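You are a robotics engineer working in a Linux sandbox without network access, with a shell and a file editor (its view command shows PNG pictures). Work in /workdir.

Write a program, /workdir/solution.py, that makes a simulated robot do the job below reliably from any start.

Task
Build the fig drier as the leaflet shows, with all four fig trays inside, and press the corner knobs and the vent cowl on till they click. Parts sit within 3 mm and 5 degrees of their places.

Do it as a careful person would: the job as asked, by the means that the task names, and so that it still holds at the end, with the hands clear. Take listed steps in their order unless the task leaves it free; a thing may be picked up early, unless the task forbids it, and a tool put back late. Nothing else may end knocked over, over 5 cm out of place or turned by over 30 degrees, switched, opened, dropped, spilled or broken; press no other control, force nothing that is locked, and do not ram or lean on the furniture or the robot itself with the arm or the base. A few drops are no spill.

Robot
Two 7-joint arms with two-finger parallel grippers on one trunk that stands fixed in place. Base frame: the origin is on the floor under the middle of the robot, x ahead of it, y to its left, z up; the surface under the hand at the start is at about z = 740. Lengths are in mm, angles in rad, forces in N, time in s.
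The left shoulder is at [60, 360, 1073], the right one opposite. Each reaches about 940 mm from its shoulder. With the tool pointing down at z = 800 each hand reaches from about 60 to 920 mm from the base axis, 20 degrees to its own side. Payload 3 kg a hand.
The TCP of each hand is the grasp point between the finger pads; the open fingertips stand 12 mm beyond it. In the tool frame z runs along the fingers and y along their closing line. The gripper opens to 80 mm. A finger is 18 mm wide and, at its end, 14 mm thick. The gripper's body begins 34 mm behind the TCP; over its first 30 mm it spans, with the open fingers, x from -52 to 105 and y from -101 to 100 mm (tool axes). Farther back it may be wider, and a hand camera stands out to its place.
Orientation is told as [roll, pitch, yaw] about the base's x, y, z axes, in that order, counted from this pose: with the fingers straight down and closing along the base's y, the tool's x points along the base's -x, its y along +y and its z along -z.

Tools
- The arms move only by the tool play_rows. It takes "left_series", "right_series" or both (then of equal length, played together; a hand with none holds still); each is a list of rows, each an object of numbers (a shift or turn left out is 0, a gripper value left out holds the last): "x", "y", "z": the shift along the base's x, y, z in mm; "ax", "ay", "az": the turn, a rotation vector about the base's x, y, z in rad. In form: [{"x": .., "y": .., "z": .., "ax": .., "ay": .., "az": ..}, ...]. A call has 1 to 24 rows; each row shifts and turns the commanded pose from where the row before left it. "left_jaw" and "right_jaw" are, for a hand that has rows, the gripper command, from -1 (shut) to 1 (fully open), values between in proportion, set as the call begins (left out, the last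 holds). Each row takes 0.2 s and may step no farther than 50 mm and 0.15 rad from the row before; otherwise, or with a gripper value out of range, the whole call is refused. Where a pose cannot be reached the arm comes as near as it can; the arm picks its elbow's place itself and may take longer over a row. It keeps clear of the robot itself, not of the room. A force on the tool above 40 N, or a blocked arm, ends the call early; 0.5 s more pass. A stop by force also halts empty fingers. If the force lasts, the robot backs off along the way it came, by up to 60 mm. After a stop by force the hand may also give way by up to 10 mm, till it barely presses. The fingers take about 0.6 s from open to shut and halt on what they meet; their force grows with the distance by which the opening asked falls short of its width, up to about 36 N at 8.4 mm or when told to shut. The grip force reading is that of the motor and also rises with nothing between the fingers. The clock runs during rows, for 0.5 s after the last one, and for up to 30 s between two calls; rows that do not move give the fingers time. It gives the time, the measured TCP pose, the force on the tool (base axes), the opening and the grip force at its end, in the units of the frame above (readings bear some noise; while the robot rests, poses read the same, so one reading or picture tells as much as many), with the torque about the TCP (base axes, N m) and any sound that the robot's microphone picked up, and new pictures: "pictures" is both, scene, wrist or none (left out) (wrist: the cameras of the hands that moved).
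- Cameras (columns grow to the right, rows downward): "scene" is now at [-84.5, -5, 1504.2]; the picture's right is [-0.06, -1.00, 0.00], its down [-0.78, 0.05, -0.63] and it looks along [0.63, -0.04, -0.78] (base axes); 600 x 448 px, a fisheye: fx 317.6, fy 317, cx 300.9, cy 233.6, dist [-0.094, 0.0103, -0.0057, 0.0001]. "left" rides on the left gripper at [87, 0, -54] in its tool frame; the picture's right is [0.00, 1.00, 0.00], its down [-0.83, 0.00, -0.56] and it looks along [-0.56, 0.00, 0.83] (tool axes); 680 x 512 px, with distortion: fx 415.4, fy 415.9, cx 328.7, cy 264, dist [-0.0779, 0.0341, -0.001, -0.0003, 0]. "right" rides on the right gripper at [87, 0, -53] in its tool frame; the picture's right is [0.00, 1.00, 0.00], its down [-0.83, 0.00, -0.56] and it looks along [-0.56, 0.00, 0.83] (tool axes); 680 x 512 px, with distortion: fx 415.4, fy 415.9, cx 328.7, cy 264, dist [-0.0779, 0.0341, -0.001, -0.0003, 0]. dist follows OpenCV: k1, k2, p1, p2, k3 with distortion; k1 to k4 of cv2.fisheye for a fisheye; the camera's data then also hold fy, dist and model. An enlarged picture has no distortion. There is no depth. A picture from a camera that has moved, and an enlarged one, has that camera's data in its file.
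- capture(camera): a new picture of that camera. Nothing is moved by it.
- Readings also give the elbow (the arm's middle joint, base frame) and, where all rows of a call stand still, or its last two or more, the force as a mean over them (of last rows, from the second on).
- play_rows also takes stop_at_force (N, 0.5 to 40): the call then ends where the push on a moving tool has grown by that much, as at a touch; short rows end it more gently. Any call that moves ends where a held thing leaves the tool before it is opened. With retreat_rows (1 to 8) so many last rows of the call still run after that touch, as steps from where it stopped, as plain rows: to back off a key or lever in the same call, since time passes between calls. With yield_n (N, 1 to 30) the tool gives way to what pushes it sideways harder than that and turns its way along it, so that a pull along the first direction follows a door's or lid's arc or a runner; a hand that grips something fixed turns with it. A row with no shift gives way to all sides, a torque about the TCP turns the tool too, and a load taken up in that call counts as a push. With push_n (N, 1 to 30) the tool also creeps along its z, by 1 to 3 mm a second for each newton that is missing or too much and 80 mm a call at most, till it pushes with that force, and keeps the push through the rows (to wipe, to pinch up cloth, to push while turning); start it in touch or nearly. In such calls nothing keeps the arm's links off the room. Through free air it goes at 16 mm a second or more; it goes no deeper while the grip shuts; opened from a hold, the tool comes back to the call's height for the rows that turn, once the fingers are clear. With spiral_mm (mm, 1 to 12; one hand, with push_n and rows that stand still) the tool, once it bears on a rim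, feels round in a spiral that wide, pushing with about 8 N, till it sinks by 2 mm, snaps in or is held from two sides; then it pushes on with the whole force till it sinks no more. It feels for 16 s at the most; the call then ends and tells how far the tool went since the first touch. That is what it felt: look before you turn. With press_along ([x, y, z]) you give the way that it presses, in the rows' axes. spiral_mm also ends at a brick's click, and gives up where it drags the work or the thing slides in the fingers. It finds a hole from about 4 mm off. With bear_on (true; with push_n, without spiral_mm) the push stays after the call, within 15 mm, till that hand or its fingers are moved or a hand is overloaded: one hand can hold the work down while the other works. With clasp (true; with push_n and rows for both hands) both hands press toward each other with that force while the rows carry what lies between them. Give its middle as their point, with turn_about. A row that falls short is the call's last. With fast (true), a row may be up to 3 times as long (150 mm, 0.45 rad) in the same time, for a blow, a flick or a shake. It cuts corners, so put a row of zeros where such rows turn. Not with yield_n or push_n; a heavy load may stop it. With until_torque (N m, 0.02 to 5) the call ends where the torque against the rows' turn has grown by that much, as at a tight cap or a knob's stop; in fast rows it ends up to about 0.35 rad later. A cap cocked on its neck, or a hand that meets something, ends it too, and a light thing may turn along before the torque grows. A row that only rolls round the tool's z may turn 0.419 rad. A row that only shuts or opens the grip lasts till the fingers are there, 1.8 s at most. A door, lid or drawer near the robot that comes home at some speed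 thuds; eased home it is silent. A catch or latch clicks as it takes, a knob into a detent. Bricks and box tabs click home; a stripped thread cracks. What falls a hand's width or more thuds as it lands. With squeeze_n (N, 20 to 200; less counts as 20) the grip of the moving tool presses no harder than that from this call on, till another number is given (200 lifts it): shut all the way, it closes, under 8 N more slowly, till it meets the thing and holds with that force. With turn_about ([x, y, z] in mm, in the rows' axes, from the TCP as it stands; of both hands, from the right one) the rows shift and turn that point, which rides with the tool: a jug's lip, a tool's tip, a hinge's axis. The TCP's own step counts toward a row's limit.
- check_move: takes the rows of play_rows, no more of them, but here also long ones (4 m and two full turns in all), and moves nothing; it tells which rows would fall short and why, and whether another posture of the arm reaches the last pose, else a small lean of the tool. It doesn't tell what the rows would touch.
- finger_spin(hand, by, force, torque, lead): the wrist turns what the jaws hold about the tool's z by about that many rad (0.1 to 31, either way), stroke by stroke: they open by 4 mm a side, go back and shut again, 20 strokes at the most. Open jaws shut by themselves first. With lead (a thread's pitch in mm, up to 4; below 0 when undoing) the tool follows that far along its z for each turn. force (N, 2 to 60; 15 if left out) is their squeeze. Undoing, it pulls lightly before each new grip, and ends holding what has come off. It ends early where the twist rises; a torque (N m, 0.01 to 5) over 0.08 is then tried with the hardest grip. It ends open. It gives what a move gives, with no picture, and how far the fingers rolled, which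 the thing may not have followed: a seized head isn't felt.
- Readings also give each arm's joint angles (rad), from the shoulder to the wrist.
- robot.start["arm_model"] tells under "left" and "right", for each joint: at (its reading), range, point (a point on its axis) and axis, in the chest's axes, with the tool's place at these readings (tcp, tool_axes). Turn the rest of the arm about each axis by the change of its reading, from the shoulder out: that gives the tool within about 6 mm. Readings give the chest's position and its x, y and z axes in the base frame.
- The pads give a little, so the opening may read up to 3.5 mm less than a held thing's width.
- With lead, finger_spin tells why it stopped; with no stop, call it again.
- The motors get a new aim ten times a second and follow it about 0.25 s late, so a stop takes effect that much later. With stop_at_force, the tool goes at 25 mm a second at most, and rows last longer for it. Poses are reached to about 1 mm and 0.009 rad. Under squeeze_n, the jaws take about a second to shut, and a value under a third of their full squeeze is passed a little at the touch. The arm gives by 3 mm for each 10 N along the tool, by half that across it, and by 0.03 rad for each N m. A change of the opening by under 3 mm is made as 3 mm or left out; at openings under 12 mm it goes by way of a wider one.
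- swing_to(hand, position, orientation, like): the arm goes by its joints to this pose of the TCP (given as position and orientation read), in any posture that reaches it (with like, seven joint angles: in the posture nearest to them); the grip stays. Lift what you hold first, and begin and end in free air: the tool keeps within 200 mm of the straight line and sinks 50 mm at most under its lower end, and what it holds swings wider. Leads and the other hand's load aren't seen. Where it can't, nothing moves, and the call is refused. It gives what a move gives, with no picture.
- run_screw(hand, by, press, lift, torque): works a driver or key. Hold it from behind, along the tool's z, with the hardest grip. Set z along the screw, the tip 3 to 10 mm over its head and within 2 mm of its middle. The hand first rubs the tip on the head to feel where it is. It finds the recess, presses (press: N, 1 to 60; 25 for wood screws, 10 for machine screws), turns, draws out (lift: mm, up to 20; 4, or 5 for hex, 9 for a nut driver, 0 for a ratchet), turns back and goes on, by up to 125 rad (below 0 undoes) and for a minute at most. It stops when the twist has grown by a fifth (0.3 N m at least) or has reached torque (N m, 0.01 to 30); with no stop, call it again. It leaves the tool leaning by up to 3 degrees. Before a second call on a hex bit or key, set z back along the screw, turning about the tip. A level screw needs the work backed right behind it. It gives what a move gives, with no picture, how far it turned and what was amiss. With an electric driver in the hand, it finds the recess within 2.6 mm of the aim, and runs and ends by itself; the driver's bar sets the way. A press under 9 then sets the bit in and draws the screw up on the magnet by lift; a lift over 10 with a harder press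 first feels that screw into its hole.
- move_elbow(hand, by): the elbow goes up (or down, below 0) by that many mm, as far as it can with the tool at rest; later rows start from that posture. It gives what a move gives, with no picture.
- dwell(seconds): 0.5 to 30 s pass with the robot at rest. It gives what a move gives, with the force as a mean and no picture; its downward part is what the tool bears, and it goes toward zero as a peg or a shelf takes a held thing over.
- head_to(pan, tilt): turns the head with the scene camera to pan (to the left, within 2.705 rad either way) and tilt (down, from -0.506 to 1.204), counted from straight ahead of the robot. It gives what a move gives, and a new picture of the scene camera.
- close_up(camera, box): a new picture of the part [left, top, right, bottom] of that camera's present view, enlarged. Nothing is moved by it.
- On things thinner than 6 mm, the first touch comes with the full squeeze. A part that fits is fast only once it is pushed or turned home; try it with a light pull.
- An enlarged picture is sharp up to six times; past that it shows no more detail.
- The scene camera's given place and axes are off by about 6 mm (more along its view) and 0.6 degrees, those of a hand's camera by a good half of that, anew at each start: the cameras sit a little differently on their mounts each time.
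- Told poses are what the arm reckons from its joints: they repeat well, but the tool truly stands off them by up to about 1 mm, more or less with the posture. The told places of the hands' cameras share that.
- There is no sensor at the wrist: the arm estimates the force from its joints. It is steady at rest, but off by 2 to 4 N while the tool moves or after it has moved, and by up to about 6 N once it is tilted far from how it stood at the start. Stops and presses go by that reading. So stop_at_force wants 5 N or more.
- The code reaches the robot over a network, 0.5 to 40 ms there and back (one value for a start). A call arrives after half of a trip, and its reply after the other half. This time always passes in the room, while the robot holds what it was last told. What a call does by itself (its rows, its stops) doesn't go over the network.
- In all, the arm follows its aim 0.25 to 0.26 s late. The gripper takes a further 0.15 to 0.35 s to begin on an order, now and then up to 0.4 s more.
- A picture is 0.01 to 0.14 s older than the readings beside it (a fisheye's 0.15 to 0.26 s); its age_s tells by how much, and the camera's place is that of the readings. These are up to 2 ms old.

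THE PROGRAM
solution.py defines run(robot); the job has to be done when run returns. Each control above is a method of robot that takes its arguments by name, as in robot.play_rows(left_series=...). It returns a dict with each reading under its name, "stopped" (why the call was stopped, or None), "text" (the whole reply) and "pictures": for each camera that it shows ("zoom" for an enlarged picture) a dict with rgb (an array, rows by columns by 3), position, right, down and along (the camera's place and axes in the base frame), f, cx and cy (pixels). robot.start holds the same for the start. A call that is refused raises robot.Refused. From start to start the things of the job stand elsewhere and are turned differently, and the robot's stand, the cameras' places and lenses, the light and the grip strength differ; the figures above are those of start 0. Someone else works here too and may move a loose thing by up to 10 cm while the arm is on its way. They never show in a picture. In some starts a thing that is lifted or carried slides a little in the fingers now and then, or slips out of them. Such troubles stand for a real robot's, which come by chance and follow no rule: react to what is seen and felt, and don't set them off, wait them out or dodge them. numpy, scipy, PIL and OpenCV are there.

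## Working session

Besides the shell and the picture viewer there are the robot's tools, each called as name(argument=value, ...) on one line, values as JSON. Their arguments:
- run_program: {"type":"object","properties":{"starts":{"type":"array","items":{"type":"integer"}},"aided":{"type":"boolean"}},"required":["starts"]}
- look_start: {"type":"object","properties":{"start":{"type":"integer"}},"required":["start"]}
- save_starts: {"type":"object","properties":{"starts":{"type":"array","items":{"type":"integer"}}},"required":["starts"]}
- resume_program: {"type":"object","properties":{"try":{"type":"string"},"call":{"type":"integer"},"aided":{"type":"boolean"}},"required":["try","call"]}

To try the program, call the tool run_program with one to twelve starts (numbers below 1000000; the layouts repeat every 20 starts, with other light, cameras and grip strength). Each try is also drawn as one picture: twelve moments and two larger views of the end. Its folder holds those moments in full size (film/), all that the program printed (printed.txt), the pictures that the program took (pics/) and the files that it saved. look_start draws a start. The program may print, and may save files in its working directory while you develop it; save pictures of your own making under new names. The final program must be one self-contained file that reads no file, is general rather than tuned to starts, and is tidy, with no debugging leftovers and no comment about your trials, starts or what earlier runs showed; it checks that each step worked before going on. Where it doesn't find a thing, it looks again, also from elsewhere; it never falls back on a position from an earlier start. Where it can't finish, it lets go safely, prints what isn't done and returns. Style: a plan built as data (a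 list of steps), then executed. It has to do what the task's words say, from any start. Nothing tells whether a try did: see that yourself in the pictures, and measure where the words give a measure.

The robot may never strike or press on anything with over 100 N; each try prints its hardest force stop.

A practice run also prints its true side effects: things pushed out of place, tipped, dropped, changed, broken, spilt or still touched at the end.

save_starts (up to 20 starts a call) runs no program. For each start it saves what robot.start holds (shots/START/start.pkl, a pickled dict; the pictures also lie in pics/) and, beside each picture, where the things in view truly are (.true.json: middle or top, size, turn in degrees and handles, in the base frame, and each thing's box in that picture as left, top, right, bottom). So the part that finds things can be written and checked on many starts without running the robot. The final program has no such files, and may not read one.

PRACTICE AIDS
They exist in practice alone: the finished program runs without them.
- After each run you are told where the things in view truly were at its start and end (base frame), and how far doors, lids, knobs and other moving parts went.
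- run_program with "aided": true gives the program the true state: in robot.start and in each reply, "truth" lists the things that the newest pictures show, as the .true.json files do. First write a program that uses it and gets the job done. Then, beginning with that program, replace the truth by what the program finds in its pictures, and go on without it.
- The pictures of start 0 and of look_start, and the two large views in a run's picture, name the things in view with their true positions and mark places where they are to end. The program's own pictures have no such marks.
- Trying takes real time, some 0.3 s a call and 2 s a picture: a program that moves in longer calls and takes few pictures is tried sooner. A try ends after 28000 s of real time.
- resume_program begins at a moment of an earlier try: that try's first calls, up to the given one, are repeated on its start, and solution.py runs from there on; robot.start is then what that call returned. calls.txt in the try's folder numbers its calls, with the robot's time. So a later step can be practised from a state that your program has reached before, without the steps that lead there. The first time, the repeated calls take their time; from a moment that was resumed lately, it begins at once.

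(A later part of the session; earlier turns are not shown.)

```bash
cd /workdir && ls -R runs/003_start0; cut -c1-600 runs/003_start0/printed.txt; cat runs/003_start0/calls.txt
```

```text
runs/003_start0:
calls.txt
film
film.png
pics
printed.txt
solution.py

runs/003_start0/film:
00_0s.png
01_0s.png
02_0s.png
03_5s.png
04_5s.png
05_5s.png
06_5s.png
07_5s.png
08_5s.png
09_5s.png
10_5s.png
11_5s.png

runs/003_start0/pics:
000_left.json
000_left.png
000_right.json
000_right.png
000_scene.json
000_scene.png
003_scene.json
003_scene.png
004_zoom.json
004_zoom.png
005_zoom.json
005_zoom.png
006_zoom.json
006_zoom.png
['stopped', 'text', 'clock', 'left_position', 'left_orientation', 'left_wrist_force', 'left_moment', 'left_width', 'left_grasp_force', 'left_joint angles', 'left_elbow', 'right_position', 'right_orientation', 'right_wrist_force', 'right_moment', 'right_width', 'right_grasp_force', 'right_joint angles', 'right_elbow', 'chest position', 'chest axes', 'head pan, tilt', 'truth', 'pictures', 'arm_model']
[{'name': 'drier base', 'centre': [759.0, -65.0, 749.0], 'size': [216.0, 180.0, 18.0], 'yaw': 7.0, 'tilt': 0, 'foot_top_z': [740.0, 758.0]}, {'name': 'side frame', 'centre': [835.0, -236.0, 835.0], 'size': [29.0, 160.0, 174.0], 'yaw': 90.0, 'tilt': 0, 'foot_top_z': [748.0, 922.0]}, {'name': 'side frame', 'centre': [835.0, -384.0, 835.0], 'size': [29.0, 160.0, 174.0], 'yaw': -90.0, 'tilt': 0, 'foot_top_z': [748.0, 922.0]}, {'name': 'fly screen', 'centre': [835.0, -280.0, 815.0], 'size': [154.0, 8.0, 140.0], 'yaw': 0.0, 'tilt': 0, 'foot_top_z': [745.0, 885.0]}, {'name': 'fly screen', 'centre': [
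clock: 2.3
left_position: [350.1, 620.1, 1049.6]
left_orientation: [0.002, 0.0, -0.002]
left_wrist_force: [0.2, 0.1, 0.2]
left_moment: [0.05, 0.13, 0.01]
left_width: 80.0
left_grasp_force: 0.1
left_joint angles: [0.131, -0.663, -0.799, 2.571, -0.513, 1.124, -0.314]
left_elbow: [-80.9, 437.9, 1357.1]
right_position: [508.6, -351.5, 1015.6]
right_orientation: [0.0, 0.0, 0.002]
right_wrist_force: [-1.0, 0.8, -0.2]
right_moment: [-0.16, -0.07, 0.05]
right_width: 80.0
right_grasp_force: 0.1
right_joint angles: [0.007, -0.225, 0.01, 2.475, 0.003, 0.892, 0.016]
right_elbow: [70.1, -359.0, 1399.0]
chest position: [-0.1, -0.1, 1073.1]
chest axes: [[1.0, 0.0002, -0.0001], [-0.0002, 1.0, 0.0001], [0.0001, -0.0001, 1.0]]
head pan, tilt: [-0.061, 0.892]
clock: 3.9
left_position: [350.2, 619.9, 1049.5]
left_orientation: [0.002, 0.0, -0.002]
left_wrist_force: [0.1, -0.4, 0.4]
left_moment: [0.02, 0.08, -0.04]
left_width: 80.0
left_grasp_force: 0.1
left_joint angles: [0.131, -0.663, -0.799, 2.571, -0.513, 1.126, -0.314]
left_elbow: [-80.0, 438.0, 1357.0]
right_position: [349.5, -620.3, 1050.3]
right_orientation: [-0.002, 0.0, -0.002]
right_wrist_force: [-0.8, 2.1, 3.9]
right_moment: [-0.13, -0.04, 0.02]
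right_width: 80.0
right_grasp_force: 0.1
right_joint angles: [-0.274, -0.51, -0.436, 2.592, -0.244, 1.031, -0.531]
right_elbow: [-34.9, -369.9, 1384.9]
chest position: [-0.1, -0.1, 1073.1]
chest axes: [[1.0, -0.0003, 0.0], [0.0003, 1.0, -0.0001], [0.0, 0.0001, 1.0]]
head pan, tilt: [-0.061, 0.892]
clock: 5.1
left_position: [350.0, 619.8, 1049.6]
left_orientation: [0.002, 0.0, -0.002]
left_wrist_force: [0.0, -0.4, 0.5]
left_moment: [0.02, 0.08, -0.04]
left_width: 80.0
left_grasp_force: 0.0
left_joint angles: [0.129, -0.665, -0.798, 2.573, -0.513, 1.126, -0.312]
left_elbow: [-81.1, 437.9, 1357.0]
right_position: [350.2, -620.0, 1050.1]
right_orientation: [-0.004, 0.002, 0.0]
right_wrist_force: [-1.5, 1.9, 2.5]
right_moment: [-0.19, -0.18, 0.04]
right_width: 80.0
right_grasp_force: 0.0
right_joint angles: [-0.272, -0.508, -0.435, 2.59, -0.246, 1.031, -0.531]
right_elbow: [-34.9, -369.9, 1384.9]
chest position: [-0.1, -0.1, 1073.1]
chest axes: [[1.0, 0.0, 0.0], [0.0, 1.0, 0.0], [0.0, 0.0, 1.0]]
head pan, tilt: [0.0, 0.698]
3.64 times; it has an f, cx and cy of its own
{'position': array([ -74.5,    0. , 1520.5]), 'right': array([ 8.e-04, -1.e+00,  0.e+00]), 'down': array([-6.432e-01, -5.000e-04, -7.657e-01]), 'along': array([ 7.657e-01,  6.000e-04, -6.432e-01]), 'f': 1157.4, 'cx': 523.0, 'cy': 682.1, 'age_s': 0.243} (600, 600, 3)
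{'position': array([ -74.5,    0. , 1520.5]), 'right': array([ 8.e-04, -1.e+00,  0.e+00]), 'down': array([-6.432e-01, -5.000e-04, -7.657e-01]), 'along': array([ 7.657e-01,  6.000e-04, -6.432e-01]), 'f': 439.6, 'cx': 277.8, 'cy': 365.2, 'age_s': 0.239} (600, 600, 3)
{'position': array([ -74.5,    0. , 1520.5]), 'right': array([ 8.e-04, -1.e+00,  0.e+00]), 'down': array([-6.432e-01, -5.000e-04, -7.657e-01]), 'along': array([ 7.657e-01,  6.000e-04, -6.432e-01]), 'f': 1526.7, 'cx': -92.4, 'cy': 507.9, 'age_s': 0.226} (600, 600, 3)
[{'name': 'drier base', 'centre': [759.0, -65.0, 749.0], 'size': [216.0, 180.0, 18.0], 'yaw': 7.0, 'tilt': 0, 'foot_top_z': [740.0, 758.0]}, {'name': 'side frame', 'centre': [835.0, -236.0, 835.0], 'size': [29.0, 160.0, 174.0], 'yaw': 90.0, 'tilt': 0, 'foot_top_z': [748.0, 922.0]}, {'name': 'side frame', 'centre': [835.0, -384.0, 835.0], 'size': [29.0, 160.0, 174.0], 'yaw': -90.0, 'tilt': 0, 'foot_top_z': [748.0, 922.0]}, {'name': 'fly screen', 'centre': [835.0, -280.0, 815.0], 'size': [154.0, 8.0, 140.0], 'yaw': 0.0, 'tilt': 0, 'foot_top_z': [745.0, 885.0]}, {'name': 'fly screen', 'centre': [
['Refused', '__class__', '__delattr__', '__dict__', '__dir__', '__doc__', '__eq__', '__firstlineno__', '__format__', '__ge__', '__getattr__', '__getattribute__', '__getstate__', '__gt__', '__hash__', '__init__', '__init_subclass__', '__le__', '__lt__', '__module__', '__ne__', '__new__', '__reduce__', '__reduce_ex__', '__repr__', '__setattr__', '__sizeof__', '__static_attributes__', '__str__', '__subclasshook__', '__weakref__', '_answer', '_n', 'start']
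1 2.3 s swing_to
2 3.9 s swing_to
3 5.1 s head_to
4 5.1 s close_up
5 5.1 s close_up
6 5.1 s close_up
```

View /workdir/runs/003_start0/film.png

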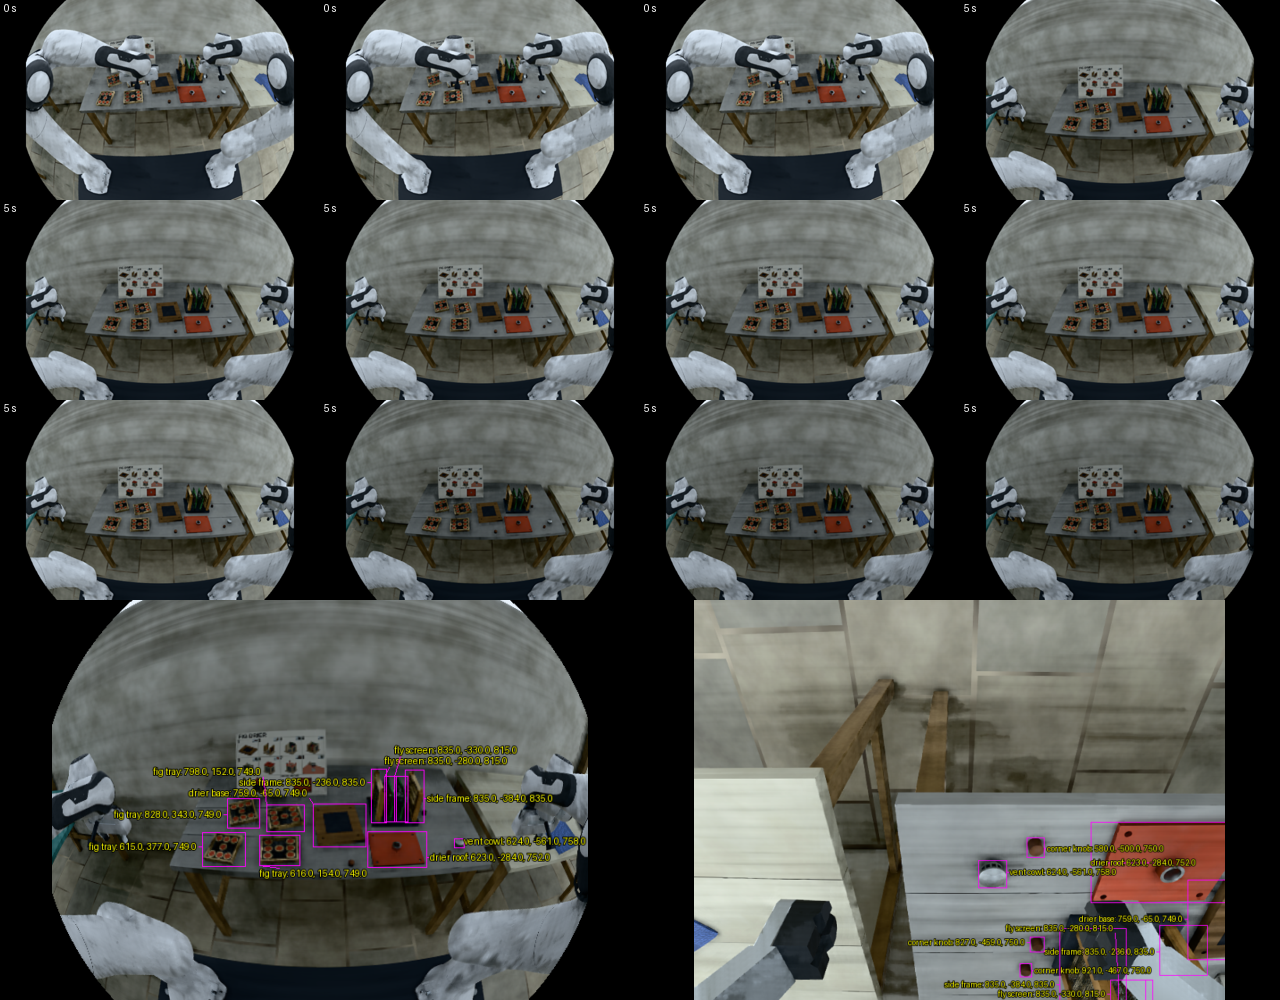

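View /workdir/runs/003_start0/pics/004_zoom.png

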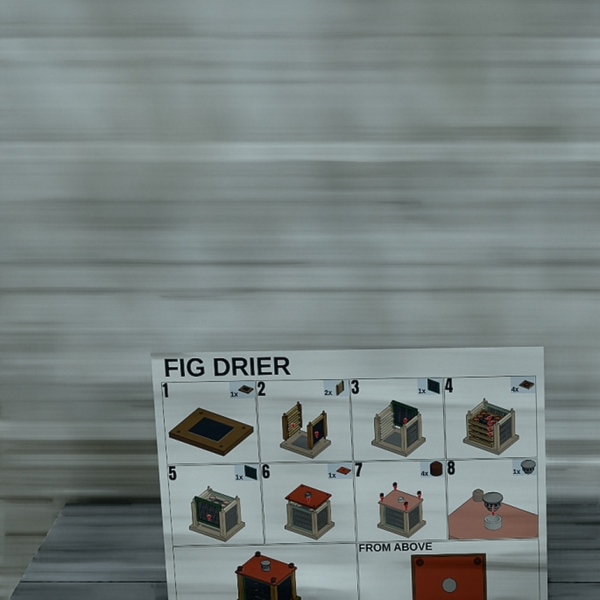

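View /workdir/runs/003_start0/pics/005_zoom.png

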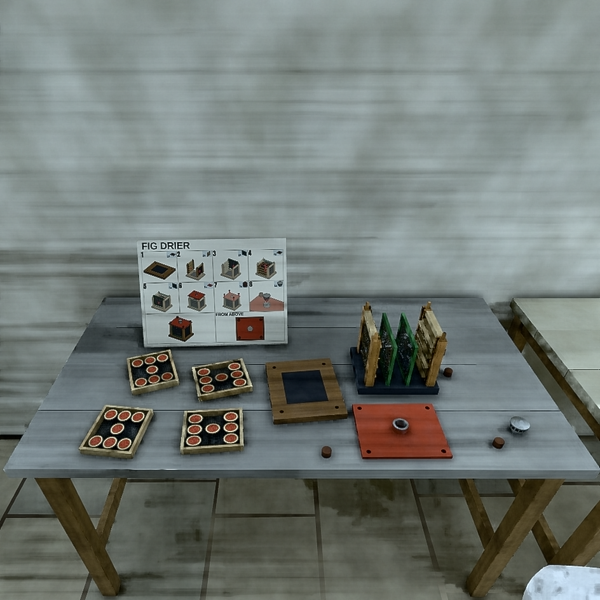

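View /workdir/runs/003_start0/pics/006_zoom.png

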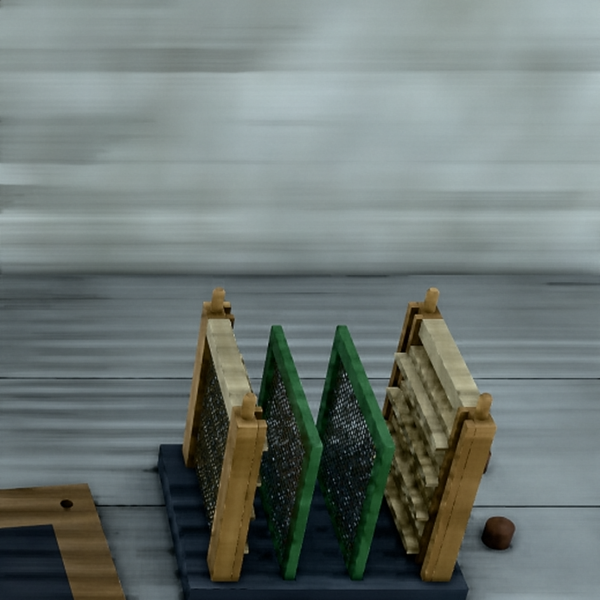

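```bash
cd /workdir && cat > solution.py <<'EOF'
import numpy as np
from scipy.spatial.transform import Rotation as Rot
R0=np.diag([-1.,1,-1])
def project(p,X):
    d=np.array(X,float)-p['position']
    return p['cx']+p['f']*(d@p['right'])/(d@p['along']), p['cy']+p['f']*(d@p['down'])/(d@p['along'])
def run(robot):
    def sw(h,p,o):
        try:
            r=robot.swing_to(hand=h,position=p,orientation=o)
            print(h,r[h+'_position'],r[h+'_orientation'],r[h+'_joint angles'],r['stopped'])
        except robot.Refused as e: print('refused',e)
    def zoom(c,box):
        r=robot.close_up(camera=c,box=[int(b) for b in box]); print(r['text'],r['pictures']['zoom']['rgb'].shape)
    sw('right',[350,-620,1050],[0,0,0])
    sw('left',[640,183,1010],[0,-0.65,0])
    r=robot.capture(camera='left')
    zoom('left',[120,100,540,420])
    for v in (130,220,310):
        for u in (140,240,340,440):
            zoom('left',[u,v,u+113,v+113])
EOF
```

```text
(no output)
```

run_program(starts=[0])

```text
start 0: the program ran to its end; ended at 4 s after 16 calls; force stops 0; side effects: none; picture: runs/004_start0/film.png
truly, at the start (base frame, mm): drier base middle [759.0, -65.0, 749.0], turned 7.0 degrees; side frame middle [835.0, -236.0, 835.0], turned 90.0 degrees; side frame middle [835.0, -384.0, 835.0], turned -90.0 degrees; fly screen middle [835.0, -280.0, 815.0], turned 0.0 degrees; fly screen middle [835.0, -330.0, 815.0], turned 0.0 degrees; fig tray middle [616.0, 154.0, 749.0], turned -85.0 degrees; fig tray middle [615.0, 377.0, 749.0], turned 173.0 degrees; fig tray middle [798.0, 152.0, 749.0], turned 106.0 degrees; fig tray middle [828.0, 343.0, 749.0], turned -160.0 degrees; drier roof middle [623.0, -284.0, 752.0], turned -89.0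 degrees; corner knob middle [552.0, -106.0, 750.0], turned -34.0 degrees; corner knob middle [921.0, -467.0, 750.0], turned 43.0 degrees; corner knob middle [580.0, -500.0, 750.0], turned 2.0 degrees; corner knob middle [827.0, -459.0, 750.0], turned 3.0 degrees; vent cowl middle [624.0, -561.0, 758.0], turned 54.0 degrees
truly, at the end (base frame, mm): drier base middle [759.0, -65.0, 749.0], turned 7.0 degrees; side frame middle [835.0, -236.0, 835.0], turned 90.0 degrees; side frame middle [835.0, -384.0, 835.0], turned -90.0 degrees; fly screen middle [835.0, -280.0, 815.0], turned 0.0 degrees; fly screen middle [835.0, -330.0, 815.0], turned 0.0 degrees; fig tray middle [616.0, 154.0, 749.0], turned -85.0 degrees; fig tray middle [615.0, 377.0, 749.0], turned 173.0 degrees; fig tray middle [798.0, 152.0, 749.0], turned 106.0 degrees; fig tray middle [828.0, 343.0, 749.0], turned -160.0 degrees; drier roof middle [623.0, -284.0, 752.0], turned -89.0 degrees; corner knob middle [921.0, -467.0, 750.0], turned 43.0 degrees; corner knob middle [580.0, -500.0, 750.0], turned 2.0 degrees; corner knob middle [827.0, -459.0, 750.0], turned 3.0 degrees; vent cowl middle [624.0, -561.0, 758.0], turned 54.0 degrees; leaflet middle [1049.0, 188.0, 873.0], turned -88.0 degrees
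right [350.6, -619.1, 1049.5] [-0.002, 0.0, 0.002] [-0.271, -0.51, -0.436, 2.594, -0.244, 1.028, -0.532] None
left [639.5, 182.4, 1009.7] [-0.005, -0.649, 0.007] [0.616, 0.108, -0.387, 2.313, -0.84, 0.141, 1.049] None
1.56 times; it has an f, cx and cy of its own (513, 680, 3)
4.44 times; it has an f, cx and cy of its own (513, 680, 3)
4.49 times; it has an f, cx and cy of its own (513, 680, 3)
4.48 times; it has an f, cx and cy of its own (513, 680, 3)
4.42 times; it has an f, cx and cy of its own (513, 680, 3)
4.47 times; it has an f, cx and cy of its own (513, 680, 3)
4.53 times; it has an f, cx and cy of its own (513, 680, 3)
4.50 times; it has an f, cx and cy of its own (513, 680, 3)
4.44 times; it has an f, cx and cy of its own (513, 680, 3)
4.39 times; it has an f, cx and cy of its own (513, 680, 3)
4.45 times; it has an f, cx and cy of its own (513, 680, 3)
4.43 times; it has an f, cx and cy of its own (513, 680, 3)
4.36 times; it has an f, cx and cy of its own (513, 680, 3)
```

```bash
cd /workdir && ls runs/004_start0/pics/*.png; cat > dev/mont.py <<'EOF'
import sys,cv2,numpy as np
# usage: mont.py out cols scale files...
out=sys.argv[1];cols=int(sys.argv[2]);sc=float(sys.argv[3]);fs=sys.argv[4:]
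ims=[]
for f in fs:
    rot=f.endswith('@')
    im=cv2.imread(f.rstrip('@'))
    if rot: im=im[::-1,::-1].copy()
    im=cv2.resize(im,None,fx=sc,fy=sc,interpolation=cv2.INTER_AREA if sc<1 else cv2.INTER_CUBIC)
    cv2.putText(im,f.split('/')[-1][:-4] if len(f.split('/'))<4 else f.split('/')[1][:3]+':'+f.split('/')[-1].split('.')[0],(4,14),0,0.45,(0,255,255),1)
    ims.append(im)
H=max(i.shape[0] for i in ims);W=max(i.shape[1] for i in ims)
rows=(len(ims)+cols-1)//cols
M=np.zeros((rows*H,cols*W,3),np.uint8)
for k,i in enumerate(ims): M[k//cols*H:k//cols*H+i.shape[0],k%cols*W:k%cols*W+i.shape[1]]=i
cv2.imwrite(out,M)
EOF
python3 dev/mont.py pics/m.png 2 1 runs/004_start0/pics/003_left.png@ runs/004_start0/pics/004_zoom.png@
```

```text
runs/004_start0/pics/000_left.png
runs/004_start0/pics/000_right.png
runs/004_start0/pics/000_scene.png
runs/004_start0/pics/003_left.png
runs/004_start0/pics/004_zoom.png
runs/004_start0/pics/005_zoom.png
runs/004_start0/pics/006_zoom.png
runs/004_start0/pics/007_zoom.png
runs/004_start0/pics/008_zoom.png
runs/004_start0/pics/009_zoom.png
runs/004_start0/pics/010_zoom.png
runs/004_start0/pics/011_zoom.png
runs/004_start0/pics/012_zoom.png
runs/004_start0/pics/013_zoom.png
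runs/004_start0/pics/014_zoom.png
runs/004_start0/pics/015_zoom.png
runs/004_start0/pics/016_zoom.png
```

View /workdir/pics/m.png

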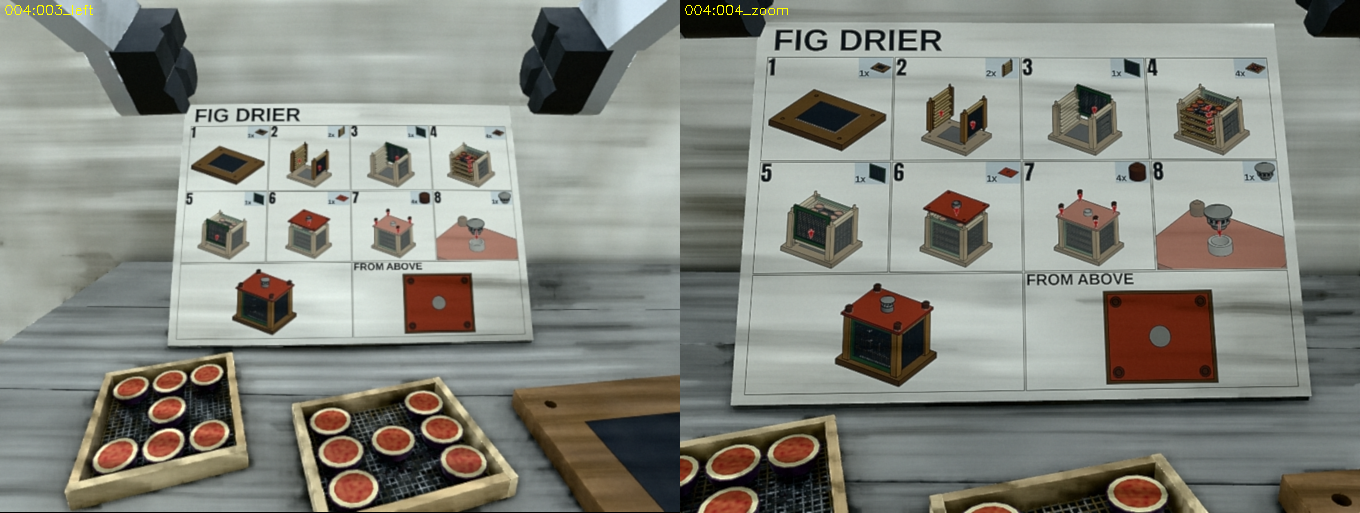

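```bash
cd /workdir && P=runs/004_start0/pics; python3 dev/mont.py pics/m.png 2 1 $P/016_zoom.png@ $P/015_zoom.png@ $P/014_zoom.png@ $P/013_zoom.png@ ; python3 dev/mont.py pics/m2.png 2 1 $P/012_zoom.png@ $P/011_zoom.png@ $P/010_zoom.png@ $P/009_zoom.png@
```

```text
(no output)
```

View /workdir/pics/m.png

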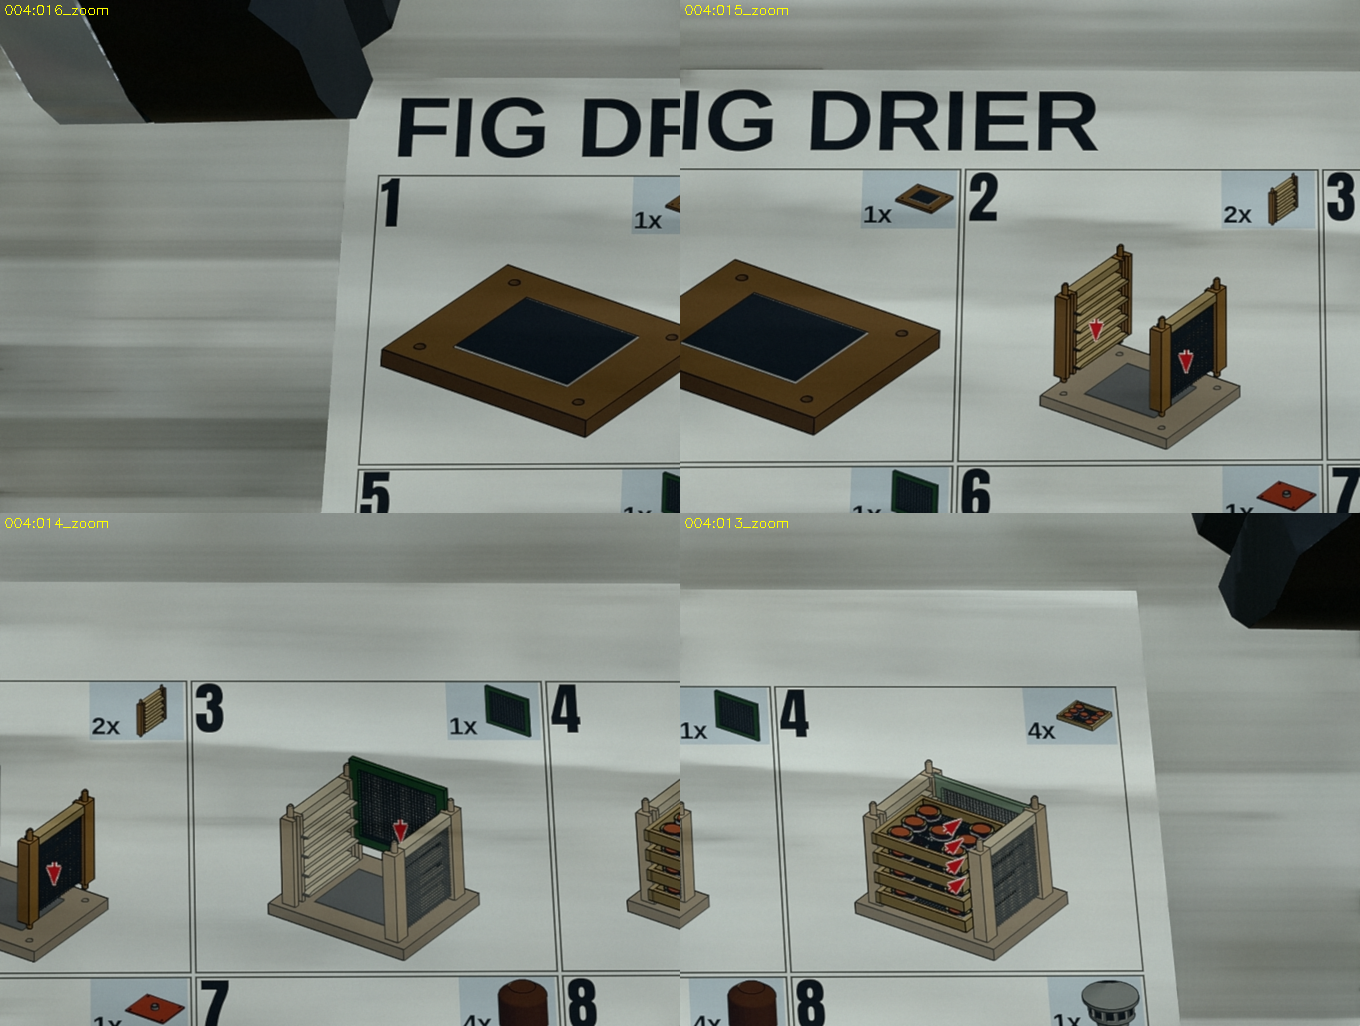

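View /workdir/pics/m2.png

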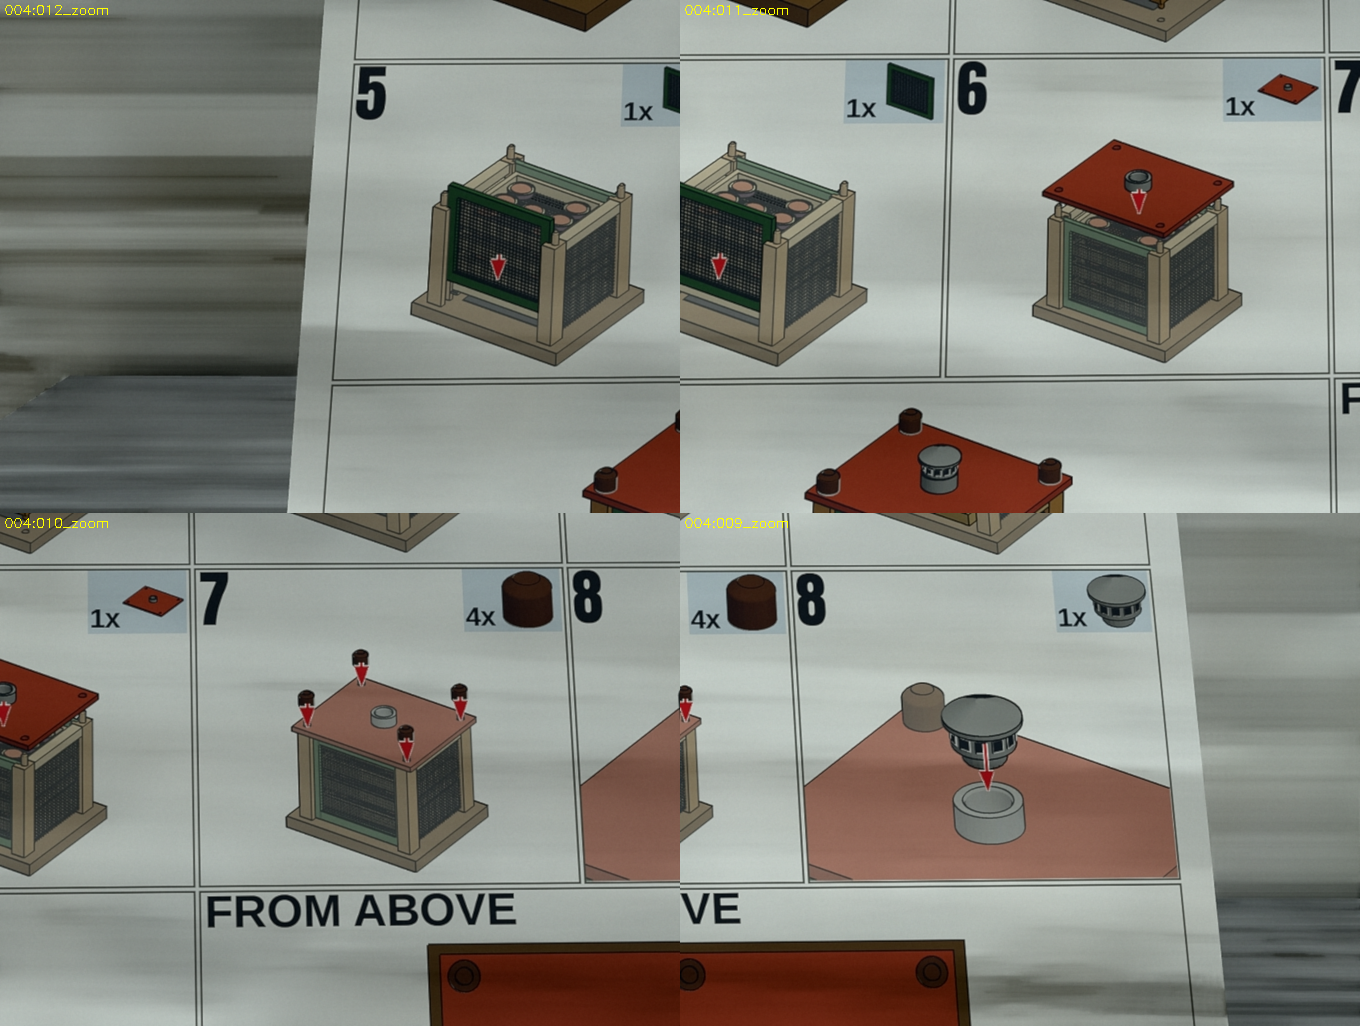

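```bash
cd /workdir && cat > dev/layouts.py <<'EOF'
import json,numpy as np,cv2
def layout(s):
    T={}
    for c in ['scene','left','right']:
        for t in json.load(open(f'/workdir/shots/{s}/pics/000_{c}.true.json'))['things']:
            T[(t['name'],tuple(t['centre']))]=t
    return list(T.values())
if __name__=='__main__':
    k=0.27
    tiles=[]
    for s in range(20):
        im=np.full((170,360,3),255,np.uint8)
        P=lambda x,y:(int((680-y)*k),int((1050-x)*k))
        for sy in (360,-360): cv2.circle(im,P(60,sy),int(800*k),(200,200,255),1)
        for t in layout(s):
            a=np.radians(t['yaw']);R=np.array([[np.cos(a),-np.sin(a)],[np.sin(a),np.cos(a)]])
            c=np.array([[1,1],[1,-1],[-1,-1],[-1,1]])*np.array(t['size'][:2])/2@R.T+t['centre'][:2]
            col={'drier base':(0,80,160),'drier roof':(0,0,255),'fig tray':(0,160,200),'fly screen':(0,160,0)}.get(t['name'],(0,0,0))
            cv2.polylines(im,[np.array([P(*p) for p in c])],True,col,1)
        cv2.putText(im,str(s),(3,14),0,0.5,(0,0,0),1);cv2.rectangle(im,(0,0),(359,169),(128,128,128))
        tiles.append(im)
    cv2.imwrite('/workdir/pics/m.png',np.vstack([np.hstack(tiles[i:i+4]) for i in range(0,20,4)]))
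EOF
python3 dev/layouts.py
cat > dev/base0.py <<'EOF'
import numpy as np, cv2
from scipy.spatial.transform import Rotation as Rot
R0=np.diag([-1.,1,-1])
def Rm(o): return Rot.from_euler('xyz',o).as_matrix()@R0
def eul(R): return Rot.from_matrix(R@R0.T).as_euler('xyz')
def proj(p,X):
    d=np.atleast_2d(np.array(X,float))-p['position']
    c=np.stack([d@p['right'],d@p['down'],d@p['along']],1)
    K=np.array([[p['f'],0,p['cx']],[0,p.get('fy',p['f']),p['cy']],[0,0,1]])
    if p.get('model')=='fisheye': return cv2.fisheye.projectPoints(c[None],np.zeros(3),np.zeros(3),K,np.array(p['dist'],float))[0][0]
    return cv2.projectPoints(c,np.zeros(3),np.zeros(3),K,np.array(p.get('dist',[0]*5),float))[0][:,0]
class D:
    def __init__(s,robot):
        s.r=robot; s.last=robot.start; s.pic=dict(robot.start.get('pictures',{})); s.n=0
    def call(s,name,**k):
        try:
            r=getattr(s.r,name)(**k)
        except s.r.Refused as e:
            print('REFUSED',name,e); return None
        s.n+=1
        if 'left_position' in r: s.last=r
        s.pic.update(r.get('pictures') or {})
        return r
    def show(s,h,tag=''):
        r=s.last
        print(s.n,tag,h,'t',r['clock'],r[h+'_position'],r[h+'_orientation'],'F',r[h+'_wrist_force'],'M',r[h+'_moment'],'w',r[h+'_width'],r[h+'_grasp_force'],'q',r[h+'_joint angles'],r['stopped'], [l for l in r['text'].split('\n') if l.split(':')[0] not in r or 'sound' in l])
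    def sw(s,h,p,o,**k):
        r=s.call('swing_to',hand=h,position=[float(x) for x in p],orientation=[float(x) for x in o],**k); s.show(h,'swing'); return r
    def pose(s,h): return np.array(s.last[h+'_position'],float),Rm(s.last[h+'_orientation'])
    def go(s,h,p=None,o=None,step=40,jaw=None,d=None,still=0,**k):
        p0,Ra=s.pose(h)
        dp=np.array(d,float) if d is not None else (np.zeros(3) if p is None else np.array(p,float)-p0)
        rv=np.zeros(3) if o is None else Rot.from_matrix((Rm(o) if np.ndim(o)==1 else o)@Ra.T).as_rotvec()
        n=int(max(1,np.ceil(np.linalg.norm(dp)/step),np.ceil(np.linalg.norm(rv)/0.14)))
        rows=[dict(zip(['x','y','z','ax','ay','az'],map(float,np.r_[dp,rv]/n)))]*n+[{'x':0}]*still
        if jaw is not None: k[h+'_jaw']=jaw/40-1
        while rows:
            r=s.call('play_rows',**{h+'_series':rows[:24]},**k); rows=rows[24:]
            if r is None or r['stopped']: break
        s.show(h,'go'); return r
    def jaw(s,h,w,**k): return s.go(h,d=[0,0,0],jaw=w,still=3,**k)
    def cap(s,c): r=s.call('capture',camera=c); print(s.n,'capture',c); return s.pic[c]
    def zoom(s,c,X,size):
        p=dict(s.pic[c])
        if c!='scene':
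            t,R=s.pose(c); p['position']=t+R@[87,0,-54]; p['right']=R@[0,1,0]; p['down']=R@[-.828,0,-.561]; p['along']=R@[-.561,0,.828]
        u,v=proj(p,X)[0]; h=size/2*p['f']/((np.array(X)-p['position'])@p['along'])
        a=1.33 if c!='scene' else 1
        r=s.call('close_up',camera=c,box=[int(u-h*a),int(v-h),int(u+h*a),int(v+h)])
        print(s.n,'zoom',c,X,r and r['text']); return r and r['pictures']['zoom']
    def view(s,h,X,dist,o,sizes=(),swing=False,off=0.0):
        R=Rm(o); al=R@[-.561,0,.828]; dn=R@[-.828,0,-.561]
        al=al*np.cos(off)-dn*np.sin(off)
        p=np.array(X,float)-al*dist-R@[87,0,-54]
        if swing: s.sw(h,p,o)
        else: s.go(h,p,o)
        for z in sizes: s.zoom(h,X,z)
EOF
cat > dev/exp.py <<'EOF'
def run(robot):
    d=D(robot)
    d.sw('left',[450,500,1050],[0,0,0])
    # rack
    d.view('right',[765,-236,905],170,[0,0,0],(60,))
    d.zoom('right',[835,-260,880],170)
    d.view('right',[765,-236,905],150,[0,0.55,0],(50,))
    d.view('right',[765,-384,905],150,[0,0.55,0],(50,))
    d.zoom('right',[835,-384,900],200)
    d.go('right',[700,-330,1020],[0,0,0])
    d.view('right',[810,-384,850],260,[0,0,-0.9],(200,))
    d.zoom('right',[900,-384,890],80)
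    d.go('right',[600,-330,1020],[0,0,0])
    d.view('right',[755,-384,830],260,[0,-0.7,0],(200,))
    d.zoom('right',[755,-384,890],80)
    d.zoom('right',[755,-384,790],80)
    d.go('right',[600,-330,1020],[0,0,0])
    d.view('right',[623,-284,750],250,[0,0.3,0],(200,60))
    d.view('right',[624,-561,758],180,[0,-0.5,0],(60,))
    d.zoom('right',[580,-500,750],45)
    d.go('right',[600,-330,1020],[0,0,0])
    d.view('right',[759,-65,758],280,[0,0.2,0],(240,))
    d.zoom('right',[680,-5,758],50)
    d.go('right',[600,-330,1020],[0,0,0])
    d.view('left',[616,154,758],200,[0,0.55,0],(150,))
    d.view('left',[616,154,758],200,[0,-0.3,0],(150,))
    d.zoom('left',[556,159,750],60)
EOF
cat dev/base0.py dev/exp.py > solution.py
```

```text
(no output)
```

View /workdir/pics/m.png

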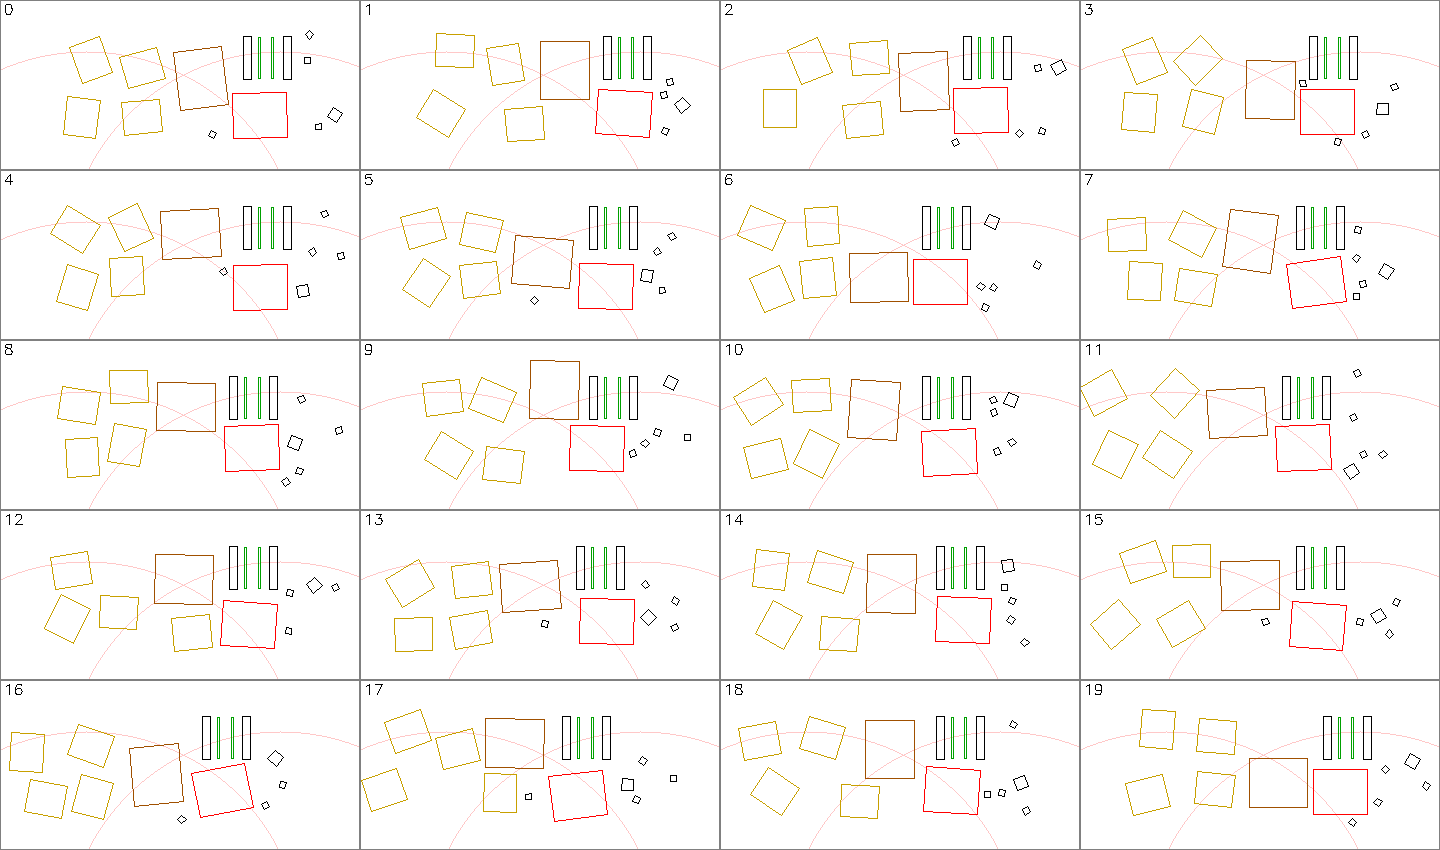

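run_program(starts=[0])

```text
start 0: the program ran to its end; ended at 37 s after 35 calls; force stops 0; side effects: none; picture: runs/005_start0/film.png
truly, at the start (base frame, mm): drier base middle [759.0, -65.0, 749.0], turned 7.0 degrees; side frame middle [835.0, -236.0, 835.0], turned 90.0 degrees; side frame middle [835.0, -384.0, 835.0], turned -90.0 degrees; fly screen middle [835.0, -280.0, 815.0], turned 0.0 degrees; fly screen middle [835.0, -330.0, 815.0], turned 0.0 degrees; fig tray middle [616.0, 154.0, 749.0], turned -85.0 degrees; fig tray middle [615.0, 377.0, 749.0], turned 173.0 degrees; fig tray middle [798.0, 152.0, 749.0], turned 106.0 degrees; fig tray middle [828.0, 343.0, 749.0], turned -160.0 degrees; drier roof middle [623.0, -284.0, 752.0], turned -89.0 degrees; corner knob middle [552.0, -106.0, 750.0], turned -34.0 degrees; corner knob middle [921.0, -467.0, 750.0], turned 43.0 degrees; corner knob middle [580.0, -500.0, 750.0], turned 2.0 degrees; corner knob middle [827.0, -459.0, 750.0], turned 3.0 degrees; vent cowl middle [624.0, -561.0, 758.0], turned 54.0 degrees
truly, at the end (base frame, mm): drier base middle [759.0, -65.0, 749.0], turned 7.0 degrees; side frame middle [835.0, -236.0, 835.0], turned 90.0 degrees; side frame middle [835.0, -384.0, 835.0], turned -90.0 degrees; fly screen middle [835.0, -280.0, 815.0], turned 0.0 degrees; fly screen middle [835.0, -330.0, 815.0], turned 0.0 degrees; fig tray middle [616.0, 154.0, 749.0], turned -85.0 degrees; fig tray middle [615.0, 377.0, 749.0], turned 173.0 degrees; fig tray middle [798.0, 152.0, 749.0], turned 106.0 degrees; fig tray middle [828.0, 343.0, 749.0], turned -160.0 degrees; drier roof middle [623.0, -284.0, 752.0], turned -89.0 degrees;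 corner knob middle [552.0, -106.0, 750.0], turned -34.0 degrees; corner knob middle [921.0, -467.0, 750.0], turned 43.0 degrees; corner knob middle [580.0, -500.0, 750.0], turned 2.0 degrees; corner knob middle [827.0, -459.0, 750.0], turned 3.0 degrees; vent cowl middle [624.0, -561.0, 758.0], turned 54.0 degrees
t 15.2 [606.3, -383.7, 916.4] [0.002, -0.695, -0.002] F [0.8, 2.0, 2.7] M [-0.28, 0.22, -0.19] w 80.0 0.2 q [-0.389, 0.25, 0.361, 2.602, 0.11, -0.393, -0.185] None []
14 zoom right [755, -384, 830] 1.55 times; it has an f, cx and cy of its own
15 zoom right [755, -384, 890] 3.70 times; it has an f, cx and cy of its own
16 zoom right [755, -384, 790] 4.14 times; it has an f, cx and cy of its own
17 go right t 17.7 [600.2, -330.9, 1019.1] [0.0, 0.0, -0.007] F [-0.3, 1.9, 1.9] M [-0.01, 0.02, 0.01] w 80.0 0.1 q [0.145, 0.037, -0.091, 2.166, 0.003, 0.939, 0.058] None []
18 go right t 18.8 [616.7, -284.3, 912.0] [0.002, 0.302, 0.002] F [-3.0, 1.9, 1.8] M [-0.13, -0.27, 0.09] w 80.0 0.1 q [0.168, 0.4, -0.047, 1.908, 0.061, 1.136, 0.086] None []
19 zoom right [623, -284, 750] 1.50 times; it has an f, cx and cy of its own
20 zoom right [623, -284, 750] 5.12 times; it has an f, cx and cy of its own
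21 go right t 21.9 [566.4, -560.0, 834.9] [-0.005, -0.503, 0.003] F [1.0, 1.7, 2.4] M [-0.21, 0.23, -0.2] w 80.0 0.0 q [-1.047, 0.501, 0.723, 2.456, 0.569, -0.201, -1.054] None []
22 zoom right [624, -561, 758] 3.65 times; it has an f, cx and cy of its own
23 zoom right [580, -500, 750] 3.75 times; it has an f, cx and cy of its own
24 go right t 24.8 [599.7, -331.4, 1018.6] [0.0, -0.004, 0.001] F [-1.1, 1.0, 1.4] M [-0.19, -0.04, 0.01] w 80.0 0.0 q [-0.007, 0.035, 0.061, 2.169, -0.003, 0.935, 0.054] None []
25 go right t 27.6 [725.8, -65.2, 948.0] [-0.002, 0.199, -0.002] F [-0.3, 1.4, 1.4] M [-0.27, 0.03, 0.19] w 80.0 0.1 q [0.295, 0.846, 0.169, 1.084, -0.047, 1.401, 0.433] None []
26 zoom right [759, -65, 758] 1.40 times; it has an f, cx and cy of its own
27 zoom right [680, -5, 758] 5.98 times; it has an f, cx and cy of its own
28 go right t 30.6 [599.9, -328.2, 1019.1] [0.0, 0.005, 0.002] F [-0.8, 1.4, 2.2] M [-0.09, -0.03, 0.18] w 80.0 0.1 q [-0.005, 0.04, 0.065, 2.159, -0.003, 0.949, 0.059] None []
29 go left t 34.3 [651.5, 155.4, 867.5] [-0.002, 0.553, 0.0] F [0.7, -0.6, -0.7] M [0.13, 0.18, -0.15] w 80.0 0.0 q [0.452, 0.834, -0.236, 1.323, 0.302, 1.555, 0.152] None []
30 zoom left [616, 154, 758] 1.61 times; it has an f, cx and cy of its own
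31 go left t 37.0 [559.4, 152.5, 855.2] [-0.003, -0.299, 0.003] F [-0.9, -0.3, 0.4] M [-0.09, -0.17, 0.1] w 80.0 0.0 q [0.871, 0.333, -0.436, 2.433, 0.047, 0.136, 0.431] None []
32 zoom left [616, 154, 758] 1.59 times; it has an f, cx and cy of its own
33 zoom left [556, 159, 750] 3.15 times; it has an f, cx and cy of its own
```

```bash
cd /workdir && P=runs/005_start0/pics; ls $P/*.png | tr '\n' ' '; python3 dev/mont.py pics/m.png 2 1 $P/003_zoom.png@ $P/004_zoom.png@ $P/006_zoom.png@ $P/008_zoom.png@ ; python3 dev/mont.py pics/m2.png 2 1 $P/009_zoom.png@ $P/012_zoom.png@ $P/013_zoom.png@ $P/016_zoom.png@; head -16 runs/005_start0/printed.txt | cut -c1-250
```

```text
runs/005_start0/pics/000_left.png runs/005_start0/pics/000_right.png runs/005_start0/pics/000_scene.png runs/005_start0/pics/003_zoom.png runs/005_start0/pics/004_zoom.png runs/005_start0/pics/007_zoom.png runs/005_start0/pics/012_zoom.png runs/005_start0/pics/013_zoom.png runs/005_start0/pics/016_zoom.png runs/005_start0/pics/017_zoom.png runs/005_start0/pics/018_zoom.png runs/005_start0/pics/022_zoom.png runs/005_start0/pics/023_zoom.png runs/005_start0/pics/025_zoom.png runs/005_start0/pics/026_zoom.png runs/005_start0/pics/030_zoom.png runs/005_start0/pics/031_zoom.png runs/005_start0/pics/035_zoom.png runs/005_start0/pics/038_zoom.png runs/005_start0/pics/039_zoom.png 1 swing left t 2.5 [450.5, 499.4, 1050.0] [0.002, -0.003, -0.002] F [-0.4, 0.3, 0.6] M [-0.1, 0.04, -0.03] w 80.0 0.1 q [0.241, -0.449, -0.555, 2.52, -0.272, 1.023, -0.127] None []
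2 go right t 4.5 [756.8, -236.4, 991.8] [-0.002, 0.002, 0.0] F [-1.3, 1.4, 2.0] M [-0.2, -0.2, 0.01] w 80.0 0.1 q [0.117, 0.569, 0.075, 1.461, -0.045, 1.115, 0.201] None []
3 zoom right [765, -236, 905] 3.46 times; it has an f, cx and cy of its own
4 zoom right [835, -260, 880] 1.61 times; it has an f, cx and cy of its own
5 go right t 6.0 [782.1, -235.7, 977.3] [0.003, 0.295, 0.004] F [-0.5, 0.1, 1.1] M [-0.08, -0.05, -0.04] w 80.0 0.0 q [0.131, 1.119, 0.084, 0.503, -0.021, 1.812, 0.173] None []
6 zoom right [765, -236, 905] 3.84 times; it has an f, cx and cy of its own
7 go right t 6.8 [781.1, -245.8, 974.8] [0.003, 0.309, 0.004] F [-1.9, 0.9, 0.9] M [-0.19, -0.02, 0.14] w 80.0 0.1 q [0.124, 1.176, 0.077, 0.401, -0.019, 1.869, 0.159] None []
REFUSED close_up -115 is not a number from 0 to 680
7 zoom right [765, -384, 905] None
REFUSED close_up -285 is not a number from 0 to 680
7 zoom right [835, -384, 900] None
8 go right t 9.4 [699.9, -329.7, 1020.1] [-0.005, 0.0, 0.0] F [0.0, 1.4, 1.6] M [-0.3, 0.04, 0.15] w 80.0 0.0 q [0.003, 0.323, 0.051, 1.77, -0.024, 1.049, 0.063] None []
9 go right t 11.4 [774.3, -338.0, 1010.5] [0.005, 0.0, -0.902] F [-0.8, 1.6, 2.4] M [-0.32, -0.08, -0.04] w 80.0 0.0 q [0.089, 0.572, -0.079, 1.408, 0.049, 1.157, 0.908] None []
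10 zoom right [810, -384, 850] 1.55 times; it has an f, cx and cy of its own
11 zoom right [900, -384, 890] 3.83 times; it has an f, cx and cy of its own
12 go right t 13.7 [598.8, -329.6, 1020.6] [0.0, -0.004, 0.002] F [-0.9, 0.7, 1.7] M [-0.09, -0.06, 0.04] w 80.0 0.1 q [0.037, 0.03, 0.019, 2.171, -0.002, 0.937, 0.056] None [][ WARN:0@0.032] global loadsave.cpp:275 findDecoder imread_('runs/005_start0/pics/006_zoom.png'): can't open/read file: check file path/integrity
Traceback (most recent call last):
  File "/workdir/dev/mont.py", line 8, in <module>
    if rot: im=im[::-1,::-1].copy()
               ~~^^^^^^^^^^^
TypeError: 'NoneType' object is not subscriptable
[ WARN:0@0.006] global loadsave.cpp:275 findDecoder imread_('runs/005_start0/pics/009_zoom.png'): can't open/read file: check file path/integrity
Traceback (most recent call last):
  File "/workdir/dev/mont.py", line 8, in <module>
    if rot: im=im[::-1,::-1].copy()
               ~~^^^^^^^^^^^
TypeError: 'NoneType' object is not subscriptable
```

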